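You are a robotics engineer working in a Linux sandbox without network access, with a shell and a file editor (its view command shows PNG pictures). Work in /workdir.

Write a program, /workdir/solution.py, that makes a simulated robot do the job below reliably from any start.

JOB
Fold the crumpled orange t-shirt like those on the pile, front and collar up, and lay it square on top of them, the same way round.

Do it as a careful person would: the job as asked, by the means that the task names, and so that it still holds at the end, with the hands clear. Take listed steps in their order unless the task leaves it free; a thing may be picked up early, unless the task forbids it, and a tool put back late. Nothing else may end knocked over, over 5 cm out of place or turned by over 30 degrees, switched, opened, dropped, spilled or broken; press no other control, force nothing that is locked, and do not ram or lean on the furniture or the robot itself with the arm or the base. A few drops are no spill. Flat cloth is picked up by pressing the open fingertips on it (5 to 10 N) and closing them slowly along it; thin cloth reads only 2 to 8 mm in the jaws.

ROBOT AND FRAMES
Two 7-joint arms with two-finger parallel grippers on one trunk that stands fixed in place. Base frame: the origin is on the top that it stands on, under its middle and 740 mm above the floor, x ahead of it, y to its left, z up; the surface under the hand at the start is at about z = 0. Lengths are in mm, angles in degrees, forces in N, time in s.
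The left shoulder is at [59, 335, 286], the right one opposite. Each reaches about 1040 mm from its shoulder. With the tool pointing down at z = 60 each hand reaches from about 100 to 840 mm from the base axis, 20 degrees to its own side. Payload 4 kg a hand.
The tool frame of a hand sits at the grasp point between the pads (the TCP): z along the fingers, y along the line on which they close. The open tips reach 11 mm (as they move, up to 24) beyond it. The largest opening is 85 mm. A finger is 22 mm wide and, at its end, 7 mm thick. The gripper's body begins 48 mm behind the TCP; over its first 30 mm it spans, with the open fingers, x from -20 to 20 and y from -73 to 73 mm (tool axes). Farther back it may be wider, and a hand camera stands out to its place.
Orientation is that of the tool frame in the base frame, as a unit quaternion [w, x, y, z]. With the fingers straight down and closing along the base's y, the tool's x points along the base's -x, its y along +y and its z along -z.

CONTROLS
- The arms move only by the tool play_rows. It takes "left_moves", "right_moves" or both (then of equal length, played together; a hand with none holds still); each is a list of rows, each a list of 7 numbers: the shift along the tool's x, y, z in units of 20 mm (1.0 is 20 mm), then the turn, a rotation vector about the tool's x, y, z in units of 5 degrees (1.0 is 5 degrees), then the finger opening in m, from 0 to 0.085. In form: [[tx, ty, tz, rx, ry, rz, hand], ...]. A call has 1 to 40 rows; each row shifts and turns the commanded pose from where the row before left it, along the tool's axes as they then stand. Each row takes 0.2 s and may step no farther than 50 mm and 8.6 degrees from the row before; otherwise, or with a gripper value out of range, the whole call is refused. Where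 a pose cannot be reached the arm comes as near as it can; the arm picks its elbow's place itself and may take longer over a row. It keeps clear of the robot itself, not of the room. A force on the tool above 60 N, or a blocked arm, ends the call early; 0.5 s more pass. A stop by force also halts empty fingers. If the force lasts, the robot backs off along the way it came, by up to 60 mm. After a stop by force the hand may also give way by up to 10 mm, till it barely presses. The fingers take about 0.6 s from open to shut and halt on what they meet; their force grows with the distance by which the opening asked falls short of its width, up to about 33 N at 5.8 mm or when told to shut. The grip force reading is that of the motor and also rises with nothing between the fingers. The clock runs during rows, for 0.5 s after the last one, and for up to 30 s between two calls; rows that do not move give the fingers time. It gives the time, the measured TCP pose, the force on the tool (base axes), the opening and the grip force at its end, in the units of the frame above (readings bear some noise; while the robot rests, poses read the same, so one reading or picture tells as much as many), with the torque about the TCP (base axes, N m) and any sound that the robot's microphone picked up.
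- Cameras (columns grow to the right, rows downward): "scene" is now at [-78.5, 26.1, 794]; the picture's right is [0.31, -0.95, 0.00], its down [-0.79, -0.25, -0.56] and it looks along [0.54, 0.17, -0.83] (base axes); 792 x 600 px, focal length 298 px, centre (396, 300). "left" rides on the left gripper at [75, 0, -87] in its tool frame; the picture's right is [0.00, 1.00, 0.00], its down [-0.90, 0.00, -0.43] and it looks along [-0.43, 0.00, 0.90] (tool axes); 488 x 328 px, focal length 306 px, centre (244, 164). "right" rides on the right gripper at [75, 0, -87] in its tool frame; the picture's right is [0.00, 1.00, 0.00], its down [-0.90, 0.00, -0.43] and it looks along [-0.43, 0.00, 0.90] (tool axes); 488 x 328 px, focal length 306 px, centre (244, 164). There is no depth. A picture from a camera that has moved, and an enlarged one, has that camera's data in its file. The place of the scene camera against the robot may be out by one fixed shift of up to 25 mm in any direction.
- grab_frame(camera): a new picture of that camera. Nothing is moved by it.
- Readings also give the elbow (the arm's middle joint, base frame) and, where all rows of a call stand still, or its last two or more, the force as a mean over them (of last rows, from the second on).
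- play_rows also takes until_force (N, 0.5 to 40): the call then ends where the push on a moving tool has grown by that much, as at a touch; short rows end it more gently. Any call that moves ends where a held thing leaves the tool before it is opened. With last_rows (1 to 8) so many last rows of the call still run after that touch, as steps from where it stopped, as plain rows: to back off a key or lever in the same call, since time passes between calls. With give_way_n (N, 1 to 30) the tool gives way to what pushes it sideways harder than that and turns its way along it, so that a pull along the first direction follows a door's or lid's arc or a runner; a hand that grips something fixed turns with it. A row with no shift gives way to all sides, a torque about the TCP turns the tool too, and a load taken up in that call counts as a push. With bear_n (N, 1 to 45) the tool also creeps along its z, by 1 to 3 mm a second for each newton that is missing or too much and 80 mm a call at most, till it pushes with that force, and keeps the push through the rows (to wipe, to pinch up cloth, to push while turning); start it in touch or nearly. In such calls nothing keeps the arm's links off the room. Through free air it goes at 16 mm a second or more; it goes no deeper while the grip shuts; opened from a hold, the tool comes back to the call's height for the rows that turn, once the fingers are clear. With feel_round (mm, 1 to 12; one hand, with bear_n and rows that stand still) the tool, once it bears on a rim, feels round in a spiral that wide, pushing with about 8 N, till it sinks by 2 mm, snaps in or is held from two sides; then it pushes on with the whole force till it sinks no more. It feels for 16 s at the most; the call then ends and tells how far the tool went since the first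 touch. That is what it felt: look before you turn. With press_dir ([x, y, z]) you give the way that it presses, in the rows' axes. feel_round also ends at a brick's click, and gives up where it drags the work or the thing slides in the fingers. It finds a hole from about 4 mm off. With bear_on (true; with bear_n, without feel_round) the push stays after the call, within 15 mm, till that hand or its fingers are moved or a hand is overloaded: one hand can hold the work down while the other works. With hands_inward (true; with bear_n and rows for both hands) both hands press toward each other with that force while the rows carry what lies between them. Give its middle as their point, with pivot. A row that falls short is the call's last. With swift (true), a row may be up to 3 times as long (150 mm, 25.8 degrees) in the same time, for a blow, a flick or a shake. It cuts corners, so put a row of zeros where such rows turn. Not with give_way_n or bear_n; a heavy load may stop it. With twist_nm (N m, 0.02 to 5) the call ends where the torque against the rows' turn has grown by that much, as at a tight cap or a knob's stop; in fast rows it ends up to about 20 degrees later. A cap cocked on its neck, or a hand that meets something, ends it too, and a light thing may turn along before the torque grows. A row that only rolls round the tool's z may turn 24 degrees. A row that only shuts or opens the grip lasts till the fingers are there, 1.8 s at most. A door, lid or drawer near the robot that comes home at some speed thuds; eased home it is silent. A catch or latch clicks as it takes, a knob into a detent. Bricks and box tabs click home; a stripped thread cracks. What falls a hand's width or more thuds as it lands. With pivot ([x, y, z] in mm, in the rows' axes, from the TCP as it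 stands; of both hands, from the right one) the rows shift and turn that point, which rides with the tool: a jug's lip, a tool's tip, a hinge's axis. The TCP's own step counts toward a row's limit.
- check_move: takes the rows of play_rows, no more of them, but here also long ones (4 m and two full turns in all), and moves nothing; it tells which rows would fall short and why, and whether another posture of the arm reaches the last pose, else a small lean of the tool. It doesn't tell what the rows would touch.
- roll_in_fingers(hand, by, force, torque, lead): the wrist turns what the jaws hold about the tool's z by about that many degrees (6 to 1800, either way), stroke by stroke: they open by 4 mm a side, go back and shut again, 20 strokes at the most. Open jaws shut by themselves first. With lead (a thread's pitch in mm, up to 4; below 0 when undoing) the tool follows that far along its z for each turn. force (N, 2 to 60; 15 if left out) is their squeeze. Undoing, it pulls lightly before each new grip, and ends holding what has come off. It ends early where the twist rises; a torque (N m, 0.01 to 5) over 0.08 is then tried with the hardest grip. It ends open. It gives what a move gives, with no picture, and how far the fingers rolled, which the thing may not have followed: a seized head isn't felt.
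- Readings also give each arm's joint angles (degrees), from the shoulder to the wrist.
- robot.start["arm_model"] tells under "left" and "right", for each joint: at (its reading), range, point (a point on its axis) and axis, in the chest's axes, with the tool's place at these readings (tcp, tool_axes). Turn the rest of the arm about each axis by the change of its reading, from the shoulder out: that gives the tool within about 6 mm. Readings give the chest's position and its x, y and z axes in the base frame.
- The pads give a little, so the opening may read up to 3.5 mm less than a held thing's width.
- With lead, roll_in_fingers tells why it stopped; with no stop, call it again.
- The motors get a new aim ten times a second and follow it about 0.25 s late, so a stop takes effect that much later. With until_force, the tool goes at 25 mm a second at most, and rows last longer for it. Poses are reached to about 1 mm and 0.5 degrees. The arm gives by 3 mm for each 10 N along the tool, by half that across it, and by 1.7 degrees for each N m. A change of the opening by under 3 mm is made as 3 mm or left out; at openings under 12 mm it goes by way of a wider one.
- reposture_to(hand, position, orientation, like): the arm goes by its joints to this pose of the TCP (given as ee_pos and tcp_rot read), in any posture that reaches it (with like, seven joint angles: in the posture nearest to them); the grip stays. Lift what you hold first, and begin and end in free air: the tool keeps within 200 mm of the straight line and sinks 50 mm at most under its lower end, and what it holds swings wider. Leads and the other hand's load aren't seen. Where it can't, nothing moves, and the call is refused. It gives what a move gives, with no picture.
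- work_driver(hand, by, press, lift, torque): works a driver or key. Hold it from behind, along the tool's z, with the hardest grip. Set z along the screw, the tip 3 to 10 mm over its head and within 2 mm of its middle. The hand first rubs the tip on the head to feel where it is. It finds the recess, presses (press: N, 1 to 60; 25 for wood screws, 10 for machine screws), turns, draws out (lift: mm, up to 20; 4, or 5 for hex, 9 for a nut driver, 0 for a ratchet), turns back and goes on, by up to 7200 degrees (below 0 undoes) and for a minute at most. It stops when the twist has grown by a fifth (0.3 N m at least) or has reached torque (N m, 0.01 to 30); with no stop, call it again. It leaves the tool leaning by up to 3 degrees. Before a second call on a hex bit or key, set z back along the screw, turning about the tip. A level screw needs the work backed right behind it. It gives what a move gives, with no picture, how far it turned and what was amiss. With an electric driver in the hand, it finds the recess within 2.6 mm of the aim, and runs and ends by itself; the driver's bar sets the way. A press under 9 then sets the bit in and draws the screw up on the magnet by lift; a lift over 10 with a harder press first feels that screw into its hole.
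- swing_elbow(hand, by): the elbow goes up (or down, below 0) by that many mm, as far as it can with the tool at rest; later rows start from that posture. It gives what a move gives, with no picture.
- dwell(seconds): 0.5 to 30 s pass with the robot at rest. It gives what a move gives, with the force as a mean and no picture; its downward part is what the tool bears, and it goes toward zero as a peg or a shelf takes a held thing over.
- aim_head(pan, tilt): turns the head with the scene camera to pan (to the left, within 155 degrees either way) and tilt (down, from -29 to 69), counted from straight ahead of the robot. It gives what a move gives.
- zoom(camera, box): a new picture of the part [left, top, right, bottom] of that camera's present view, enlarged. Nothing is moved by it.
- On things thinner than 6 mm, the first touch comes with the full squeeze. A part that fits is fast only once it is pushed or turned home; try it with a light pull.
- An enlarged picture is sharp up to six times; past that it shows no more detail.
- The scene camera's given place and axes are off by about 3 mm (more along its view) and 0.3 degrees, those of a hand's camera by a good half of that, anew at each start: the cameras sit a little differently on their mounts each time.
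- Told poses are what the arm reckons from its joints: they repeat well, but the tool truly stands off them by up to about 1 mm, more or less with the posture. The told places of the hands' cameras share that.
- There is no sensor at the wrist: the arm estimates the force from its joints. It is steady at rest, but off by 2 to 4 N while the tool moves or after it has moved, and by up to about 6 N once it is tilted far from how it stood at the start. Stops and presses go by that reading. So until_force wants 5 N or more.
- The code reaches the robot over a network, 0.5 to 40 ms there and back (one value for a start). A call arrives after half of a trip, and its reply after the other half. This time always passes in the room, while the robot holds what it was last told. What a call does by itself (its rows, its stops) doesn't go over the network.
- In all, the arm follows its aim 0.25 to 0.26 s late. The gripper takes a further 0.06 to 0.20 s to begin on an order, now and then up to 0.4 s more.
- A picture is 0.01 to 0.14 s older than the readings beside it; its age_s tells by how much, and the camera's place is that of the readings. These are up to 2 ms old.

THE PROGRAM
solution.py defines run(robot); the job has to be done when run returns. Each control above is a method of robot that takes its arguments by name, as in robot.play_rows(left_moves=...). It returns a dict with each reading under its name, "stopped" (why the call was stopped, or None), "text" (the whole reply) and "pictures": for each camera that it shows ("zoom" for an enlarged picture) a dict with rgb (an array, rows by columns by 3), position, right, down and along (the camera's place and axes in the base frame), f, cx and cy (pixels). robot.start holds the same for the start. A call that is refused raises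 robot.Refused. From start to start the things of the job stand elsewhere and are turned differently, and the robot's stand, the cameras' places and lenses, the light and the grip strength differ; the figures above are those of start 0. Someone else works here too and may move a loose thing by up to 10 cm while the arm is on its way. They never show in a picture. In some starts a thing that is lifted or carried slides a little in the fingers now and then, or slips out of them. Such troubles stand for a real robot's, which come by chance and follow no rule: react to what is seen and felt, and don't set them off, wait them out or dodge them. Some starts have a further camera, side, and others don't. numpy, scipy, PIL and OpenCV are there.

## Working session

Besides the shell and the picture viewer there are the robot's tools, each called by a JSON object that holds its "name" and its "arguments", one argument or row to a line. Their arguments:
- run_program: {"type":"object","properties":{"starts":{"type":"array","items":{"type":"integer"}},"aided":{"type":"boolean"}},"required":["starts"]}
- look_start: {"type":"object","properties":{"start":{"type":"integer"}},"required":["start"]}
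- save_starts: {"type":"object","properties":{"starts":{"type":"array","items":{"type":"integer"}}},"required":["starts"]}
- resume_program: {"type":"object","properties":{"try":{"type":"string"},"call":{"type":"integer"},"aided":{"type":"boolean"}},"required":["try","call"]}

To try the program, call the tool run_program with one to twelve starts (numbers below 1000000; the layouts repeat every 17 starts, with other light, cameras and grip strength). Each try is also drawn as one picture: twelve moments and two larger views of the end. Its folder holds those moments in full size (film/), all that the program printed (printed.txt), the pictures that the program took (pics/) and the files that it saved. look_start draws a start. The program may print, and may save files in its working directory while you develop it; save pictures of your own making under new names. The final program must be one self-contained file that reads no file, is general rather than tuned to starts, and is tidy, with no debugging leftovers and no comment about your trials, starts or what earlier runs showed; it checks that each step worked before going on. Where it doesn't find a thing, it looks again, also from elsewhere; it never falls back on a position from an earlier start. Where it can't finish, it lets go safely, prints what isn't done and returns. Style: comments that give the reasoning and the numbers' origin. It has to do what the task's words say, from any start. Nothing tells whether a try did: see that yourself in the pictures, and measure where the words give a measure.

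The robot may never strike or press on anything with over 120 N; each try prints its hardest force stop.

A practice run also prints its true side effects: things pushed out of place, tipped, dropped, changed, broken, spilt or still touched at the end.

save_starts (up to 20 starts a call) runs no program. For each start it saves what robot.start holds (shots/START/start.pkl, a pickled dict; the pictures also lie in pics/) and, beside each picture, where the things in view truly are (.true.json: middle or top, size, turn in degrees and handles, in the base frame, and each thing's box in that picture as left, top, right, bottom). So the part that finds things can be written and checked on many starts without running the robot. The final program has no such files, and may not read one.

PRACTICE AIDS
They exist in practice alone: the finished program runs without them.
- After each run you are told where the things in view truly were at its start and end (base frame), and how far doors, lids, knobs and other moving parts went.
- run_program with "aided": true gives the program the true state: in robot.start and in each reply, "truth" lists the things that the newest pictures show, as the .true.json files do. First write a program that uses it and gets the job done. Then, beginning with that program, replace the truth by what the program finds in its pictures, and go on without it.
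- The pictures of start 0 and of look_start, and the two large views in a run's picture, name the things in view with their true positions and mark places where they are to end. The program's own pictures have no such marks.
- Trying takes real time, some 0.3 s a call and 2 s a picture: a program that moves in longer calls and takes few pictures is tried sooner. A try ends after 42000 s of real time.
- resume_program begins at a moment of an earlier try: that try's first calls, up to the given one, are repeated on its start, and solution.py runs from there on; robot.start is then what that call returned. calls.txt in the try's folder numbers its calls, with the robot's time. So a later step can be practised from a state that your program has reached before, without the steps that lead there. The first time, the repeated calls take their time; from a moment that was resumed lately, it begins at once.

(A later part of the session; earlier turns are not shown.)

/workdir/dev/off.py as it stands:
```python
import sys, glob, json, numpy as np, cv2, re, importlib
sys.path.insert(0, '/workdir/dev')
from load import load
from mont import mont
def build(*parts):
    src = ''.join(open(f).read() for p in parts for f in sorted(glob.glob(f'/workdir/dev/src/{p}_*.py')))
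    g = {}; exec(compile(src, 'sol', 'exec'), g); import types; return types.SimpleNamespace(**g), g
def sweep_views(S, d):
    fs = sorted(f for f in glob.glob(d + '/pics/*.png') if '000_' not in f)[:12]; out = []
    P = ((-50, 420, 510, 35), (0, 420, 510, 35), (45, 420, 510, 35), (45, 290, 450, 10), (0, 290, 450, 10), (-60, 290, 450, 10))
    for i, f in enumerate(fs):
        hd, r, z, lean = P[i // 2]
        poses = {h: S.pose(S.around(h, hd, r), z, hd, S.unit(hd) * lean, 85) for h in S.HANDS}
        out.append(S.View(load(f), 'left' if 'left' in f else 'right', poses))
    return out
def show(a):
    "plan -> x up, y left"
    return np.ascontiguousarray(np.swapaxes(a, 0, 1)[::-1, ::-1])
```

```bash
cd /workdir/dev; cut -c1-330 ../runs/024_start0/log.txt; python3 meas.py 024 "half stack"; cat zooms.py; ls ../runs/024_start0/pics
```

```text
== step after call 140 things [(array([687., 488.]), 421), (array([-217.,  123.]), 319)] ['side', 'side', 'tow']
#141 [1461s t=306.9 cpu0.9] look_at13  [448,193,421] F[0,1,-2] o85.3 g0 q[36,16,30,68,-12,101,-35] | [292,88,499] F[1,-2,1] o85.0 g0 q[54,16,-25,56,22,97,-57]
#142 pic right cpu0.0 own [[205, -109, 5], [129, -70, 10], [381, 181, 22], [310, 207, 14]] neck [401.0, 262.0, 2.0] open 0.56 top 41.0 corners [[321, 297, 9], [93, -44, 12], [254, -145, 8], [467, 205, 11]]
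#143 pic left cpu0.1 own [[205, -109, 5], [129, -70, 10], [381, 181, 22], [310, 207, 14]] neck [401.0, 262.0, 2.0] open 0.56 top 41.0 corners [[321, 297, 9], [93, -44, 12], [254, -145, 8], [467, 205, 11]]
#144 [1464s t=308.9 cpu0.1] look_at3  [425,143,421] F[0,1,-3] o85.3 g0 q[41,14,26,70,-11,98,-35] | [254,27,581] F[0,0,1] o85.0 g0 q[54,9,-26,49,22,108,-54]
#145 pic right cpu0.0 own [[205, -109, 5], [129, -70, 10], [381, 181, 22], [310, 207, 14]] neck [401.0, 262.0, 2.0] open 0.56 top 41.0 corners [[321, 297, 9], [93, -44, 12], [254, -145, 8], [467, 205, 11]]
   squared [array([284.,  82., -33.]), array([191., 426.]), np.float64(10.0)]
-- do ['half'] t=308.9 rating 5.1
#146 [1467s t=312.2 cpu0.3] approach9  [379,226,262] F[0,0,-1] o73.1 g0 q[38,10,36,107,-19,71,-79] | [346,121,337] F[0,-1,1] o74.2 g0 q[27,12,-22,100,-26,40,-40]
#147 [1469s t=314.6 cpu0.0] straighten0  [379,225,262] F[0,1,-2] o73.1 g0 q[9,10,2,106,-13,69,-86] | [346,121,337] F[0,0,1] o74.2 g0 q[27,13,-22,100,-26,40,-40]
#148 [1471s t=317.2 cpu0.0] approach9  [325,282,116] F[0,0,-2] o60.5 g0 q[20,19,16,127,-10,43,-145] | [442,213,116] F[0,-1,1] o61.9 g0 q[52,65,3,32,-10,88,-83]
#149 pic left cpu0.0 own [[205, -109, 5], [129, -70, 10], [381, 181, 22], [310, 207, 14]] neck [401.0, 262.0, 2.0] open 0.56 top 41.0 corners [[321, 297, 9], [93, -44, 12], [254, -145, 8], [467, 205, 11]]
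   thing {'name': 'folded small t-shirt', 'centre': [655.0, 484.0, 31.0], 'size': [189.0, 229.0, 21.0], 'yaw': 46.0, 'tilt': 0, 'foot_top_z': [21.0, 42.0]}
   thing {'name': 'folded small t-shirt', 'centre': [661.0, 489.0, 10.0], 'size': [189.0, 229.0, 21.0], 'yaw': 44.0, 'tilt': 0, 'foot_top_z': [-2.0, 22.0]}
   aim left [307. 258.   2. 147.  -9.  -0.  60.] moved -2
#150 pic right cpu0.0 own [[205, -109, 5], [129, -70, 10], [381, 181, 22], [310, 207, 14]] neck [401.0, 262.0, 2.0] open 0.56 top 41.0 corners [[321, 297, 9], [93, -44, 12], [254, -145, 8], [467, 205, 11]]
   aim right [431. 196.   2. -33.  -9.  -0.  60.] moved -11
#151 [1486s t=319.3 cpu0.0] pinch4  [326,284,23] F[-1,1,2] o60.8 g1 q[15,34,9,132,-15,24,-140] | [450,221,22] F[-1,1,4] o61.9 g1 q[52,72,3,33,-10,80,-82]
#152 [1508s t=321.2 cpu0.0] pinch7  [312,259,28] F[1,3,6] o12.2 g1 q[19,33,8,134,-17,23,-142] | [436,197,28] F[2,3,6] o13.0 g1 q[52,66,3,47,-9,73,-80]
#153 [1579s t=326.7 cpu0.0] pinch1  [311,258,28] F[0,1,7] o6.1 g11 q[19,33,8,133,-17,23,-142] | [435,196,28] F[-1,1,7] o3.6 g33 q[52,66,3,46,-10,73,-80]
#154 [1627s t=330.2 cpu0.0] lead15  [128,-26,45] F[0,1,-1] o4.3 g33 q[58,37,-12,117,-13,34,-154] | [242,-107,45] F[0,1,1] o3.6 g33 q[38,34,-2,125,-15,35,-60]
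#155 [1648s t=332.1 cpu0.0] release7  [100,-70,115] F[-1,1,-1] o16.6 g0 q[67,31,-7,108,-15,47,-160] | [213,-152,116] F[0,0,1] o16.6 g0 q[36,19,-1,130,-13,44,-60]
== step after call 155 things [(array([687., 488.]), 421), (array([-209.,  121.]), 322)] ['side', 'tow', 'half']
#156 [1656s t=336.2 cpu0.2] look_at13  [294,-2,216] F[1,0,0] o63.4 g0 q[84,45,82,104,-58,98,-176] | [214,-152,116] F[0,0,0] o16.6 g0 q[35,19,-2,131,-13,44,-59]
#157 [1670s t=353.2 cpu0.0] straighten0  [294,-3,216] F[0,2,-1] o63.4 g0 q[34,23,-3,102,-26,65,150] | [214,-152,116] F[0,0,0] o16.6 g0 q[35,19,-2,131,-13,44,-59]
#158 [1672s t=356.1 cpu0.0] look_at12  [368,57,257] F[0,0,0] o85.3 g0 q[21,35,5,84,-34,94,125] | [246,38,340] F[0,0,0] o85.3 g0 q[69,22,-5,76,14,94,-102]
#159 pic right cpu0.0 own [[187, -137, 3], [111, -100, 6], [141, -52, 8], [151, -28, 17]] neck [147.0, -140.0, 2.0] open 0.29 top 40.0 corners [[168, 92, 11], [68, -61, 20], [231, -180, 3], [331, -10, 27]]
   print area 2716 at [ 3. 41.] views 1
#160 pic left cpu0.1 own [[187, -137, 3], [111, -100, 6], [141, -52, 8], [151, -28, 17]] neck [147.0, -140.0, 2.0] open 0.29 top 40.0 corners [[168, 92, 11], [68, -61, 20], [231, -180, 3], [331, -10, 27]]
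#161 pic left cpu0.0 own [[187, -137, 3], [111, -100, 6], [141, -52, 8], [151, -28, 17]] neck [147.0, -140.0, 2.0] open 0.29 top 40.0 corners [[168, 92, 11], [68, -61, 20], [231, -180, 3], [331, -10, 27]]
#162 pic right cpu0.0 own [[187, -137, 3], [111, -100, 6], [141, -52, 8], [151, -28, 17]] neck [147.0, -140.0, 2.0] open 0.29 top 40.0 corners [[168, 92, 11], [68, -61, 20], [231, -180, 3], [331, -10, 27]]
#163 pic right cpu0.0 own [[187, -137, 3], [111, -100, 6], [141, -52, 8], [151, -28, 17]] neck [147.0, -140.0, 2.0] open 0.29 top 40.0 corners [[168, 92, 11], [68, -61, 20], [231, -180, 3], [331, -10, 27]]
   squared [array([196., -44., -32.]), array([199., 207.]), np.float64(13.0)] print
#164 [1676s t=359.1 cpu0.0] look_at12  [590,470,421] F[1,0,-3] o85.3 g0 q[-12,30,27,50,-32,100,105] | [418,167,499] F[-1,1,0] o85.3 g0 q[65,17,-1,64,26,66,-106]
#165 pic left cpu0.0 own [[187, -137, 3], [111, -100, 6], [141, -52, 8], [151, -28, 17]] neck [147.0, -140.0, 2.0] open 0.29 top 40.0 corners [[168, 92, 11], [68, -61, 20], [231, -180, 3], [331, -10, 27]]
   find_pile {'frame': array([654., 487.,  48.]), 'size': array([188., 228.]), 'top': np.float64(41.60038399692802), 'body': array([184., 216.])}
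-- do ['stack'] t=359.1 rating 8.7
#166 [1680s t=362.2 cpu0.5] approach10  [354,123,331] F[0,2,-1] o73.1 g0 q[50,10,20,92,-5,83,24] | [265,-78,372] F[1,0,0] o73.1 g0 q[38,6,6,92,-20,92,-64]
#167 [1682s t=365.5 cpu0.0] approach10  [80,-75,121] F[0,2,-3] o60.8 g0 q[89,36,8,96,-10,63,-44] | [216,-159,118] F[-1,0,0] o60.5 g0 q[24,16,9,141,-41,39,-12]
#168 pic left cpu0.0 own [[187, -137, 3], [111, -100, 6], [141, -52, 8], [151, -28, 17]] neck [147.0, -140.0, 2.0] open 0.29 top 40.0 corners [[168, 92, 11], [68, -61, 20], [231, -180, 3], [331, -10, 27]]
   thing {'name': 'shallow wash basket', 'centre': [-211.0, 83.0, 28.0], 'size': [240.0, 260.0, 55.0], 'yaw': 53.0, 'tilt': 0, 'foot_top_z': [0.0, 55.0]}
   aim left [ 99. -39.   4. 328.  -5.  14.  60.] moved 7
#169 pic right cpu0.0 own [[187, -137, 3], [111, -100, 6], [141, -52, 8], [151, -28, 17]] neck [147.0, -140.0, 2.0] open 0.29 top 40.0 corners [[168, 92, 11], [68, -61, 20], [231, -180, 3], [331, -10, 27]]
   aim right [ 227. -125.    4.  328.  -14.   19.   60.] moved 2
#170 [1692s t=367.0 cpu0.0] pinch4  [84,-69,26] F[-2,3,4] o61.2 g1 q[88,45,7,101,-11,50,-42] | [214,-156,26] F[0,-1,7] o60.8 g1 q[1,40,-23,145,-59,10,8]
#171 [1727s t=369.2 cpu0.0] pinch6  [101,-47,31] F[-2,-2,5] o13.3 g4 q[86,43,7,105,-10,48,-40] | [232,-133,31] F[-4,-2,12] o13.7 g1 q[8,37,-18,141,-56,15,2]
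#172 [1828s t=374.7 cpu0.0] pinch1  [102,-46,31] F[0,-1,7] o7.9 g19 q[86,43,7,105,-10,48,-40] | [232,-132,31] F[-1,-1,11] o7.6 g15 q[7,37,-18,141,-57,15,2]
#173 [1877s t=378.5 cpu0.0] lead12  [151,40,248] F[2,2,-1] o7.2 g16 q[71,8,5,110,-7,68,-31] | [288,-48,245] F[-2,-1,1] o4.7 g33 q[43,14,13,108,-27,68,-49]
#174 [1942s t=383.1 cpu0.0] carry20  [789,475,283] F[0,1,-2] o7.2 g16 q[-17,53,6,33,-22,78,146] | [675,347,275] F[0,2,-1] o4.7 g33 q[56,60,28,39,-35,34,-120]
#175 [1987s t=386.2 cpu0.0] lead13  [668,592,88] F[0,1,-1] o7.2 g16 q[-27,59,8,53,-22,70,151] | [552,458,84] F[1,1,1] o4.7 g33 q[66,76,28,34,-35,27,-128]
#176 [2002s t=388.1 cpu0.0] release7  [650,610,155] F[1,1,-2] o54.0 g0 q[-29,54,7,49,-20,77,151] | [532,479,150] F[0,2,0] o54.4 g0 q[67,74,33,26,-33,38,-136]
== step after call 176 things [(array([648., 500.]), 396), (array([-204.,  118.]), 328)] ['tow', 'half', 'stack']
#177 [2006s t=392.6 cpu0.0] look_at16  [586,470,500] F[0,2,-2] o85.3 g0 q[10,18,41,58,-17,84,10] | [461,226,418] F[0,0,2] o85.3 g0 q[76,39,43,43,-18,79,-128]
#178 [2008s t=395.1 cpu0.0] straighten0  [586,469,500] F[1,1,-1] o85.3 g0 q[-15,16,1,57,0,82,0] | [461,226,418] F[0,0,2] o85.3 g0 q[76,39,43,43,-18,79,-128]
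#179 [2010s t=397.7 cpu0.0] straighten0  [586,469,499] F[0,1,-1] o85.3 g0 q[-14,16,1,57,0,82,0] | [462,226,418] F[0,-1,-1] o85.3 g0 q[60,36,2,41,12,78,-140]
#180 pic left cpu0.0 own [[561, 512, 49], [617, 576, 51], [661, 536, 50], [677, 515, 59]] neck [566.0, 547.0, 43.0] open 0.28 top 80.0 corners [[653, 614, 55], [524, 460, 40], [666, 351, 70], [796, 495, 57]]
   print area 2804 at [39. -5.] views 1
#181 pic left cpu0.1 own [[561, 512, 49], [617, 576, 51], [661, 536, 50], [677, 515, 59]] neck [566.0, 547.0, 43.0] open 0.28 top 80.0 corners [[653, 614, 55], [524, 460, 40], [666, 351, 70], [796, 495, 57]]
#182 pic left cpu0.0 own [[561, 512, 49], [617, 576, 51], [661, 536, 50], [677, 515, 59]] neck [566.0, 547.0, 43.0] open 0.28 top 80.0 corners [[653, 614, 55], [524, 460, 40], [666, 351, 70], [796, 495, 57]]
#183 pic right cpu0.0 own [[561, 512, 49], [617, 576, 51], [661, 536, 50], [677, 515, 59]] neck [566.0, 547.0, 43.0] open 0.28 top 80.0 corners [[653, 614, 55], [524, 460, 40], [666, 351, 70], [796, 495, 57]]
#184 pic right cpu0.0 own [[561, 512, 49], [617, 576, 51], [661, 536, 50], [677, 515, 59]] neck [566.0, 547.0, 43.0] open 0.28 top 80.0 corners [[653, 614, 55], [524, 460, 40], [666, 351, 70], [796, 495, 57]]
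   squared [array([653., 488.,  50.]), array([193., 210.]), np.float64(9.0)] print
   neat True
   restore_pile True
024_start0 1 half [198. 207.] full [204. 219.] out [3. 3. 3. 9.] in 11 p10 4 stray 12 fill 0.972
024_start0 2 stack [193. 210.] full [203. 217.] out [3. 6. 7. 2.] in 15 p10 4 stray 9 fill 0.966
"""zooms.py run 'k k ...' n [cols]: the last n enlarged pictures of tries"""
from off import *
ims = []; n = int(sys.argv[3])
for k in sys.argv[2].split():
    for f in sorted(glob.glob(f'/workdir/runs/{sys.argv[1]}_start{k}/pics/*zoom*.png'))[-n:]:
        im = cv2.imread(f).astype(float); im = np.clip(im * 215 / np.percentile(im, 98), 0, 255).astype('u1'); s = 480 / max(im.shape[:2]); im = cv2.resize(im, None, fx=s, fy=s, interpolation=cv2.INTER_AREA)
        out = np.zeros((480, 480, 3), 'u1'); out[:im.shape[0], :im.shape[1]] = im[:480, :480]; cv2.putText(out, k + ' ' + f.split('/')[-1], (4, 470), 0, .5, (0, 255, 255), 1); ims.append(out)
mont(ims, 'm.png', int(sys.argv[4]) if len(sys.argv) > 4 else 4, 480, 480)
175_right.json
175_right.png
176_left.json
176_left.png
178_right.json
178_right.png
182_left.json
182_left.png
183_right.json
183_right.png
195_right.json
195_right.png
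196_left.json
196_left.png
197_zoom.json
197_zoom.png
198_right.json
198_right.png
199_zoom.json
199_zoom.png
201_left.json
201_left.png
204_left.json
204_left.png
205_right.json
205_right.png
217_left.json
217_left.png
218_left.json
218_left.png
219_zoom.json
219_zoom.png
220_right.json
220_right.png
221_zoom.json
221_zoom.png
```

```bash
cd /workdir/dev; ls; wc -l src/*; ls ../runs | tail -20; cat build.sh
```

```text
aims.py
build.sh
dbg.py
drift.py
e1.py
e10.py
e11.py
e12.py
e2.py
e3.py
e4.py
e5.py
e6.py
e7.py
e8.py
e9.py
fake.py
feet.py
folds.py
gaps.py
k1.py
k2.py
k3.py
keep
kin.py
last.sh
lib0.py
lib1.py
lib2.py
load.py
log.txt
m.png
m0.png
m1.png
m2.png
masks.py
meas.py
mont.py
o.png
o0.txt
o2.txt
off.py
ortho.py
pick.py
pinches.py
s1.py
show.sh
src
src_019
src_021
src_022
src_023
steps.py
stereo.py
sub.py
sum.sh
sum2.sh
t1.py
t10.py
t11.py
t12.py
t13.py
t14.py
t2.py
t3.py
t4.py
t5.py
t6.py
t7.py
t8.py
t8all.sh
t9.py
why.py
zooms.py
   98 src/a_geom.py
  188 src/b_arm.py
  144 src/c_robot.py
  146 src/d_view.py
  142 src/e_room.py
  316 src/f_plan.py
  124 src/g_shirt.py
  281 src/h_hands.py
  256 src/i_job.py
 1695 total
022_start2
022_start21
022_start29
022_start3
022_start5
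022_start6
022_start9
023_start0
023_start1
023_start10
023_start13
023_start15
023_start16
023_start28
023_start3
023_start6
023_start7
023_start8
023_start9
024_start0
#!/bin/bash
# build.sh [try call [patch.py]]
cd /workdir; cat dev/src/*_*.py > solution.py
[ -n "$3" ] && cat $3 >> solution.py
cat dev/dbg.py >> solution.py
[ -n "$2" ] && echo "STATE_CALL = $2; STATE = '$(cat runs/$1/state_$2.txt)'" >> solution.py
python3 -m py_compile solution.py && wc -l solution.py
```

```bash
cd /workdir/dev; cat src/i_job.py
```

```text
# --------------------------------------------------------------------- job
BULGE = 15         # the folded shirt is widest at this height, half its thickness
STEPS = 60         # a shirt takes about ten steps; the rest leaves room to start over several times


class Job:
    """Looks at the shirt, does the step that its state calls for, and looks again."""

    def __init__(self, robot):
        self.hands, self.chance = Hands(robot), np.random.default_rng(0)
        self.room = self.pile = self.layout = None
        self.expected = None            # points that the shirt should now cover
        self.done = ['drop']            # the strokes since it was last a heap
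        self.frame = None               # the frame in which the last one ended
        self.misses = 0                 # steps in a row that went wrong
        self.displaced = np.zeros(2)    # how far the hands have slid the pile from its place

    def survey(self):
        views = self.hands.sweep()
        self.room = self.hands.room = Room(views)
        self.hands.arms.walls = self.room.walls
        shirt, outline = Shirt(views, self.room, 20), self.room.pile_outline()
        if not shirt.found or outline is None:
            raise Trouble('the shirt or the pile was not found')
        self.expected = shirt.outline[::20]
        top = self.hands.height_at(rectangle(outline, 0)[0][:2])
        if top < 10:
            raise Trouble('the pile is not where it was seen')
        self.pile = self.find_pile(outline, top)
        self.layout = Layout(self.room, self.pile)

    def find_pile(self, outline, top):
        """Measure the pile near an outline; look wider if it is not all there."""
        for scale in (1.3, 2.2, 3):
            middle = outline.mean(0)
            view = self.hands.view(self.hands.look_at(at(middle + scale * (border(outline, 60) - middle), top))[0])
            pile = self.room.measure_pile(view, outline, top)
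            if pile:
                self.room.note([view])
                return pile
        raise Trouble('the pile was not found')

    def do(self, name, shirt, options, shape, limit=2 * LIMIT, **how):
        """Do the easiest of some strokes, each given with the frame in which it leaves that shape; False if none will do."""
        found = self.hands.easiest([stroke for stroke, _ in options], limit)
        if not found:
            return False
        stroke, frame = found[1], options[found[0]][1]
        self.expected = shirt.outline[::20]
        self.hands.pinch(shirt, stroke, name == 'heap')
        # Should the cloth slip from here on, it lies anyhow between the two places.
        self.expected = np.r_[self.expected, to_world(frame, shape)]
        self.done = ['drop'] if name == 'heap' else self.done + ['drop']
        self.hands.lead(stroke, **how)
        self.done[-1], self.frame, self.expected = name, frame, to_world(frame, shape)
        return True

    # Unfolding.  Whatever point a shirt hangs from, its lowest point is a sleeve or a hem corner.  Hung from that,
    # the lowest is the one diagonally opposite.  Held by these two, it shows a third; held by two neighbours,
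    # it falls open.

    def drag(self, name, shirt, grips):
        options = [(joined({h: [g]}, put(frame, drag(h))), frame) for g in grips for h, frame in self.layout.drags.items()]
        return self.do(name, shirt, options, DRAGGED, step=42, hang=1)

    def drag_heap(self, shirt):
        spots = grid(*[range(-250, 251, 25)] * 2) + shirt.outline.mean(0)
        spots = self.chance.permutation(spots[look_up(shirt.depth, spots) > min(30, shirt.depth.max() / 3)])[:12]
        heights = 12 + self.pile.top * look_up(filled(self.pile.outline()), spots)
        return self.drag('heap', shirt, [pose(spot, z, a + 90, 2 * unit(a), 60) for spot, z in zip(spots, heights) for a in (0, 90)])

    def drag_tip(self, shirt):
        if self.done[-1] != 'heap':
            return False
        tip = shirt.farthest(self.frame[:2])
        return self.drag('tip', shirt, [grip(tip, shirt.inward(tip) + turn) for turn in (0, -25, 25)])

    def spread(self, shirt):
        if self.done[-1] == 'tip':
            trailing = shirt.farthest(self.frame[:2])
            tips, span = (trailing, shirt.farthest(trailing)), 380      # slack, so that the free tips hang out
        elif self.done[-1] in ('spread', 'hem', 'turn') and self.done.count('spread') < 6:
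            tips, span = shirt.neighbours(self.frame), 470              # from cuff to cuff
        else:
            return False
        frame = self.layout.spread
        lay = put(frame, spread(self.layout.spread_side, span))
        options = [(joined({h: [grip(tip, shirt.inward(tip) + turn)] for h, tip, turn in zip(hands, tips, turns)}, lay), frame)
                   for hands in (HANDS, HANDS[::-1]) for turns in grid(*[(0, -25, 25)] * 2)]
        return self.do('spread', shirt, options, SPREAD, step=32, hang=1, span=span)

    # Laying it flat and face down.  Which face a lay by the hem leaves up depends on which corner the left hand
    # takes.  If the arms would have to cross for that, the shirt is first turned by spreading it from one side.

    def hem_stroke(self, frame, side, *edges):
        return joined(put(frame, take_hem(side, *edges)), put(self.layout.flat, lay_by_hem(-self.layout.side)))

    def lay_by_hem(self, shirt, frame, half, side, limit):
        edges = [-shirt.edge(frame, 1, -1, s * (half - 10)) for _, s in pair(side)]
        return self.do('hem', shirt, [(self.hem_stroke(frame, side, half, edges), self.layout.flat)], FLAT, limit,
                       step=30, hang=1, span=2 * HEM - 24)

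    def turn(self, shirt, frame, sides, corner):
        """Spread it from one of these sides, so that the left hand can then take the hem's corner on side `corner`."""
        options, place, side = [], self.layout.spread, self.layout.spread_side
        for held, (sleeve_hand, s) in ((held, sleeve) for held in sides for sleeve in pair(side)):
            stroke = joined(put(frame, shirt.side_grips(frame, held, sleeve_hand)), put(place, spread(side, 335)))
            # The side that is held ends on side s of the shirt's new frame.
            then = self.hem_stroke(sideways(place, -s), corner * held * s)
            options.append((rate(self.room, stroke)[0] + rate(self.room, then)[0], stroke))
        strain, stroke = min(options, key=lambda option: option[0])
        return strain < 2 * LIMIT and self.do('turn', shirt, [(stroke, place)], SPREAD, step=32, hang=1, span=335)

    def flatten(self, shirt):
        """If the hem lies open, bring the shirt nearer to lying flat and face down; once it does, begin to fold."""
        hem = shirt.hem()
        if not hem or len(self.done) > 18:
            return False
        frame, misfit = shirt.fit(BODY, hem[0])
        laid = self.done[-1] == 'hem'
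        if laid and misfit > 30:                   # it was not held by its true corners
            return False
        corner = self.layout.side if shirt.shows_print else -self.layout.side
        # A sleeve that is tucked under would show on the front.  It falls out when the shirt hangs from the other one.
        out = [s for s in (1, -1) if max(s * to_local(frame, shirt.outline)[:, 0]) > HEM + 12]
        tucked = len(out) < 2 and self.done.count('turn') < 3
        if misfit < 14 and not shirt.shows_print and not tucked and self.layout.handy(frame):
            if self.fold_side(shirt, frame, 1, self.pile.body[0] / 2):
                return True
        if not (laid and tucked) and self.lay_by_hem(shirt, *hem, corner, LIMIT if self.done[-1] == 'turn' else LIMIT / 2):
            return True
        if misfit < 30 and any(self.turn(shirt, frame, sides, corner) for sides in (out or (1, -1), (1, -1))):
            return True
        return any(self.lay_by_hem(shirt, *hem, side, limit) for limit in (LIMIT, 2 * LIMIT) for side in (corner, -corner))

    # Folding and stacking.

    def fold_side(self, shirt, frame, side, half_width):
        options = [(put(frame, fold_side(shirt.side_grips(frame, side, h), side, half_width, 8)), frame) for h in HANDS]
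        return self.do('side', shirt, options, FLAT, step=25, opening=32, wipe=6)

    def halve(self, shirt, frame, size):
        """Fold the strip in half, after drawing it nearer if that makes the rest easier."""
        side, frame = -self.layout.side, moved(frame, 0, -size[1] / 2)
        distance = min(TOWS, key=lambda d: self.layout.finishing(frame, d))
        if distance and self.done[-2:] != ['tow'] * 2:
            stroke = put(frame, tow(side, size[0] / 2 - 20, distance))
            return self.do('tow', shirt, [(stroke, moved(frame, 0, -distance))], STRIP, step=25)
        # The shoulders slope back to the side folds, so the fingers keep well inside of these.
        xs = {s: s * (shirt.edge(frame, 0, s, size[1] - THICK + SPARE) - 26) for s in (1, -1)}
        spots = {s: (x, shirt.edge(frame, 1, 1, x)) for s, x in xs.items()}
        return self.do('half', shirt, [(put(frame, fold_in_half(side, spots)), frame)], PACKET, step=32, wipe=THICK - SPARE - 4)

    def slide_pile(self, shift):
        before = self.pile
        self.hands.push(before, shift)
        self.pile = Pile(moved(before.frame, *shift), before.size, before.top)
        try:
            self.pile = self.find_pile(self.pile.outline(), before.top)
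        finally:
            self.displaced += self.pile.frame[:2] - before.frame[:2]

    def stack(self, shirt, frame, size):
        side, half_span = self.layout.side, size[0] / 2 - 22
        self.pile = self.find_pile(self.pile.outline(), self.pile.top)
        shift = self.layout.pile_place(self.pile, side)[1]
        if shift.any():
            self.slide_pile(shift)
        stroke = joined(put(frame, take_packet(side, half_span, size[1])),
                        put(self.pile.frame, lay_packet(side, half_span, size[1], self.pile.top)))
        return self.do('stack', shirt, [(stroke, self.pile.frame)], self.pile.local(60),
                       step=22, hang=3, span=2 * half_span + 4, opening=THICK - 6, wipe=0)

    def fold(self, shirt):
        """Do the next fold if the shirt lies as the last one should have left it."""
        if self.done[-1] not in ('side', 'tow', 'half'):
            return False
        width, long = self.pile.body
        frame, size, stray = shirt.squared(self.frame[2])
        if stray < 20 and abs(size[0] - width) < 24:
            if self.done[-1] == 'half':
                return shirt.shows_print and abs(size[1] - long) < 18 and self.stack(shirt, moved(frame, 0, 0, 180), size)
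            return abs(size[1] - NECK[1]) < 24 and self.halve(shirt, frame, size)
        frame, misfit = shirt.fit(BODY[BODY[:, 0] < 60], self.frame)
        off = np.array([shirt.edge(frame, 0, 1, y) for y in range(30, 370, 30)]) - width / 2
        # The second fold makes up half of the first one's error: both the width and the collar's place count.
        return misfit < 16 and abs(off).max() < 18 and self.fold_side(shirt, frame, -1, width / 2 - np.median(off) / 2)

    def neat(self, shirt):
        """Whether the shirt lies square on the pile, print up and the right way round."""
        pile = self.pile
        frame, size, stray = shirt.squared(pile.frame[2])
        corners = to_local(pile.frame, to_world(frame, box(size[0] / 2, -size[1] / 2, size[1] / 2)))
        beside = self.room.foreign(shirt.views[:1], pile.top)[0] & (shirt.depth > -60)
        return (shirt.shows_print and to_local(frame, shirt.print)[:, 1].mean() < 0 and stray < 15 and not beside.any()
                and abs(size - pile.size + (0, 8)).max() < 22 and abs(corners - pile.local()).max() < 23)

    def step(self):
        """One look and one stroke; tells whether the shirt lies neatly on the pile."""
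        if not self.layout:
            self.survey()
        stacked = self.done[-1] == 'stack'
        shirt = self.hands.find_shirt(self.expected, {'half': BULGE, 'stack': self.pile.top + BULGE}.get(self.done[-1], 4))
        if stacked and self.neat(shirt):
            return True
        if self.layout.outdated():
            with suppress(Trouble):                # the shirt may hide part of it
                self.pile = self.find_pile(self.pile.outline(), self.pile.top)
            self.layout = Layout(self.room, self.pile)
        actions = self.fold, self.flatten, self.spread, self.drag_tip, self.drag_heap
        if not any(action(shirt) for action in actions[-1 if self.misses > 2 else 0:]):
            raise Trouble('the shirt lies out of reach')
        return False

    def restore_pile(self, stacked):
        """Slide the pile back to its place.  With the shirt on top, that shows how far it went."""
        def middle():
            shirt = self.hands.find_shirt(to_world(self.pile.frame, self.pile.local(60)), self.pile.top + BULGE)
            return shirt.squared(self.pile.frame[2])[0]

        for _ in range(3):
            if length(self.displaced) < 25:
                return True
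            back = turned(-self.displaced, -self.pile.frame[2])
            back *= abs(back) == abs(back).max()
            try:
                if not stacked:
                    self.slide_pile(back)
                    continue
                before = middle()
                self.hands.push(self.pile, back)
                self.pile.frame = moved(self.pile.frame, *back)
                went = middle() - before
                self.pile.frame = moved(self.pile.frame, *-back) + went
                self.displaced += went[:2]
            except Trouble as trouble:
                print('While sliding the pile back:', trouble)
                self.hands.let_go()
        return length(self.displaced) < 25


def run(robot):
    job, stacked = Job(robot), False
    for _ in range(STEPS):
        try:
            stacked, job.misses = job.step(), 0
        except Trouble as trouble:
            print('Trying again:', trouble)
            job.misses += 1
            job.hands.let_go()
        if stacked or job.misses > 8:
            break
    if not job.restore_pile(stacked):
        print('Not done: the pile is not back in its place.')
    if not stacked:
        print('Not done: the shirt does not lie folded and square on the pile.')
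```

```bash
cd /workdir/dev; cat src/g_shirt.py
```

```text
# ------------------------------------------------------------------- shirt
HALF_OUTLINE = np.array([(0, 0), (HEM, 0), ARMPIT, SLEEVE, SEAM, NECK, NAPE], float)
BODY = border(np.r_[HALF_OUTLINE, HALF_OUTLINE[-2:0:-1] * (-1, 1)], 12)
BODY = BODY[(BODY[:, 1] < ARMPIT[1] - 25) | (abs(BODY[:, 0]) < 100)]     # the sleeves lie differently each time
DISC = np.array([spot for spot in grid(*[range(-48, 49, 6)] * 2) if length(spot) < 50])


class Shirt:
    """The orange shirt as seen from above.  Where views overlap, the earlier one counts."""

    def __init__(self, views, room, height):
        self.views = views
        cloth = seen = np.zeros(PLAN_SIZE[::-1], bool)
        for view in views:
            cloth, seen = np.where(seen, cloth, view.plan(view.orange, height) > .5), seen | view.seen(height)
        cloth &= seen & (room.to_edge > -100)
        found = outlines(~opened(~cloth, 6), 3000)
        self.found = bool(found)
        if not found:
            return
        self.trace(found[0])
        inside = filled(found[0])
        self.whole = look_up(distance_to(~seen), self.outline).min() > 6
        self.to_print = distance_to(~cloth & inside)
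        self.print = cells_to_mm(np.argwhere(opened(inside & seen & ~cloth, 8))[:, ::-1])
        self.shows_print = len(self.print) * CELL ** 2 > 700

    def trace(self, line):
        """Note the outline, anticlockwise and with a point every 2 mm, and its corners and notches."""
        self.depth = distance_to(~filled(line)) - distance_to(filled(line))       # negative outside the cloth
        line = line[::-1] if cv2.contourArea(line.astype(np.float32), True) < 0 else line
        line = ndimage.gaussian_filter1d(line, 1.5, axis=0, mode='wrap')
        along = np.cumsum(length(line - np.roll(line, 1, 0)))
        line = self.outline = np.stack([np.interp(np.arange(0, along[-1], CELL), along, c, period=along[-1]) for c in line.T], 1)
        bend = wrap(bearing(np.roll(line, -18, 0) - line) - bearing(line - np.roll(line, 18, 0)))
        self.corners, self.notches = (np.flatnonzero((b > 45) & (b == ndimage.maximum_filter1d(b, 41, mode='wrap')))
                                      for b in (bend, -bend))

    def inward(self, point):
        """The bearing into the cloth from a point of its outline."""
        return bearing(DISC[look_up(self.depth, point + DISC) > 0].mean(0))

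    def farthest(self, point):
        return self.outline[np.argmax(length(self.outline - point))]

    def neighbours(self, frame):
        """Two tips to hold next, after a lay by two others that ended on the x axis of this frame.

        The shirt falls open when it hangs from two neighbours among its sleeves and hem corners.
        """
        line, count = self.outline, len(self.outline)
        x, y = to_local(frame, line).T
        ends = {way: line[np.argmax(-way * x - y)] for way in (1, -1)}      # reached along the outline either way
        free = self.corners[y[self.corners] > 90]
        # A free sleeve has a corner within 110 mm of its armpit's notch; on the hem's side there is none so near.
        cuffs = [(way * (corner - notch) % count * CELL, notch, way)
                 for notch in self.notches[y[self.notches] > 70] for corner in free for way in (1, -1)]
        if not cuffs or min(cuffs)[0] > 110:
            lowest = line[max(free, key=y.__getitem__, default=np.argmax(y))]
            return lowest, min(ends.values(), key=lambda end: abs(length(end - lowest) - 2 * HEM))
        _, notch, way = min(cuffs)
        along = way * (free - notch) % count * CELL
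        cuff = line[free[np.argmax(along * (along < 170))]]                 # the cuff's upper corner
        # The end that was held beyond its shoulder is the other sleeve if it is far off, or else the neck.
        if length(ends[way] - cuff) > 320:
            return cuff, ends[way]
        return cuff, next((tip for tip in line[free[np.argsort(-along)]] if length(tip - cuff) > 220), ends[-way])

    def edge(self, frame, axis, sign, where):
        """How far the cloth reaches along an axis of a frame, in a finger's width round `where` on the other axis."""
        local = to_local(frame, self.outline)
        off = abs(local[:, 1 - axis] - where)
        return np.max(sign * local[off < off.min() + 5, axis])

    def side_grips(self, frame, side, sleeve_hand):
        """Grips on one side of the flat shirt: on the sleeve's tip and on the hem's corner."""
        x, y = to_local(frame, self.outline).T
        sleeve = y[np.argmax(side * x + y / 2)] - 14
        return take_side(side, sleeve_hand, *[(self.edge(frame, 0, side, y), y) for y in (sleeve, 14)])

    def hem(self):
        """The hem's frame and half width if it lies open: a straight edge of its length between square corners."""
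        line, count, corners = self.outline, len(self.outline), self.corners
        best = None, 1
        for a, b in ((a, b) for a in corners for b in corners if 1.55 * HEM < length(line[b] - line[a]) < 2.15 * HEM):
            frame = np.array([*(line[a] + line[b]) / 2, bearing(line[b] - line[a])])
            local = to_local(frame, np.roll(line, -a, 0))
            end = (b - a) % count
            sides = local[-np.arange(20, 70)] - local[0], local[(end + np.arange(20, 70)) % count] - local[end]
            misfit = max(abs(local[:end, 1]).max() / 30, abs(wrap(bearing(np.concatenate(sides)) - 90)).max() / 30)
            if misfit < best[1]:
                best = (frame, local[end, 0]), misfit
        return best[0]

    def fit(self, points, frame):
        """The frame near the given one in which these points lie best on the outline, and their misfit.

        The misfit leaves out the worst twentieth of them: a turned-up corner does not count.
        """
        for step in (16, 8, 4, 2, 1):
            frames = frame + grid(*[range(-2, 3)] * 3) * (step, step, step / 4)
            frame = frames[np.minimum(abs(look_up(self.depth, to_world(frames[:, None], points))), 25).mean(-1).argmin()]
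        return frame, np.percentile(abs(look_up(self.depth, to_world(frame, points))), 95)

    def squared(self, near):
        """Frame and size of the rectangle that the shirt fills, and by how much its outline strays from that.

        Each side lies where the outline runs along it for the most part.  Whatever sticks out counts, but for
        slivers of light round an edge; the rounded corners and the neck's dip, a tenth of the outline, do not.
        """
        outline = (outlines(opened(self.depth > 0, 8), 0) or [self.outline])[0]
        frame = rectangle(outline, near)[0]
        for _ in range(3):
            local = to_local(frame, self.outline)
            sides = np.r_[local.T, -local.T] / np.tile(np.ptp(local, axis=0), 2)[:, None]
            sides = [local[(sides.argmax(0) == i) & (abs(sides[1 - i % 2]) < .4)] for i in range(4)]
            if min(map(len, sides)) < 10:
                return frame, np.ptp(local, axis=0), np.inf
            reach = np.array([np.median(side[:, i % 2]) for i, side in enumerate(sides)])
            slant = np.mean([np.polyfit(side[:, 1], side[:, 0], 1)[0] for side in sides[::2]])
            frame = moved(frame, *(reach[:2] + reach[2:]) / 2, -np.degrees(slant))
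        size = reach[:2] - reach[2:]
        beyond = (abs(to_local(frame, outline)) - size / 2).max(1)
        return frame, size, max(beyond.max(), -np.percentile(beyond, 10))
```

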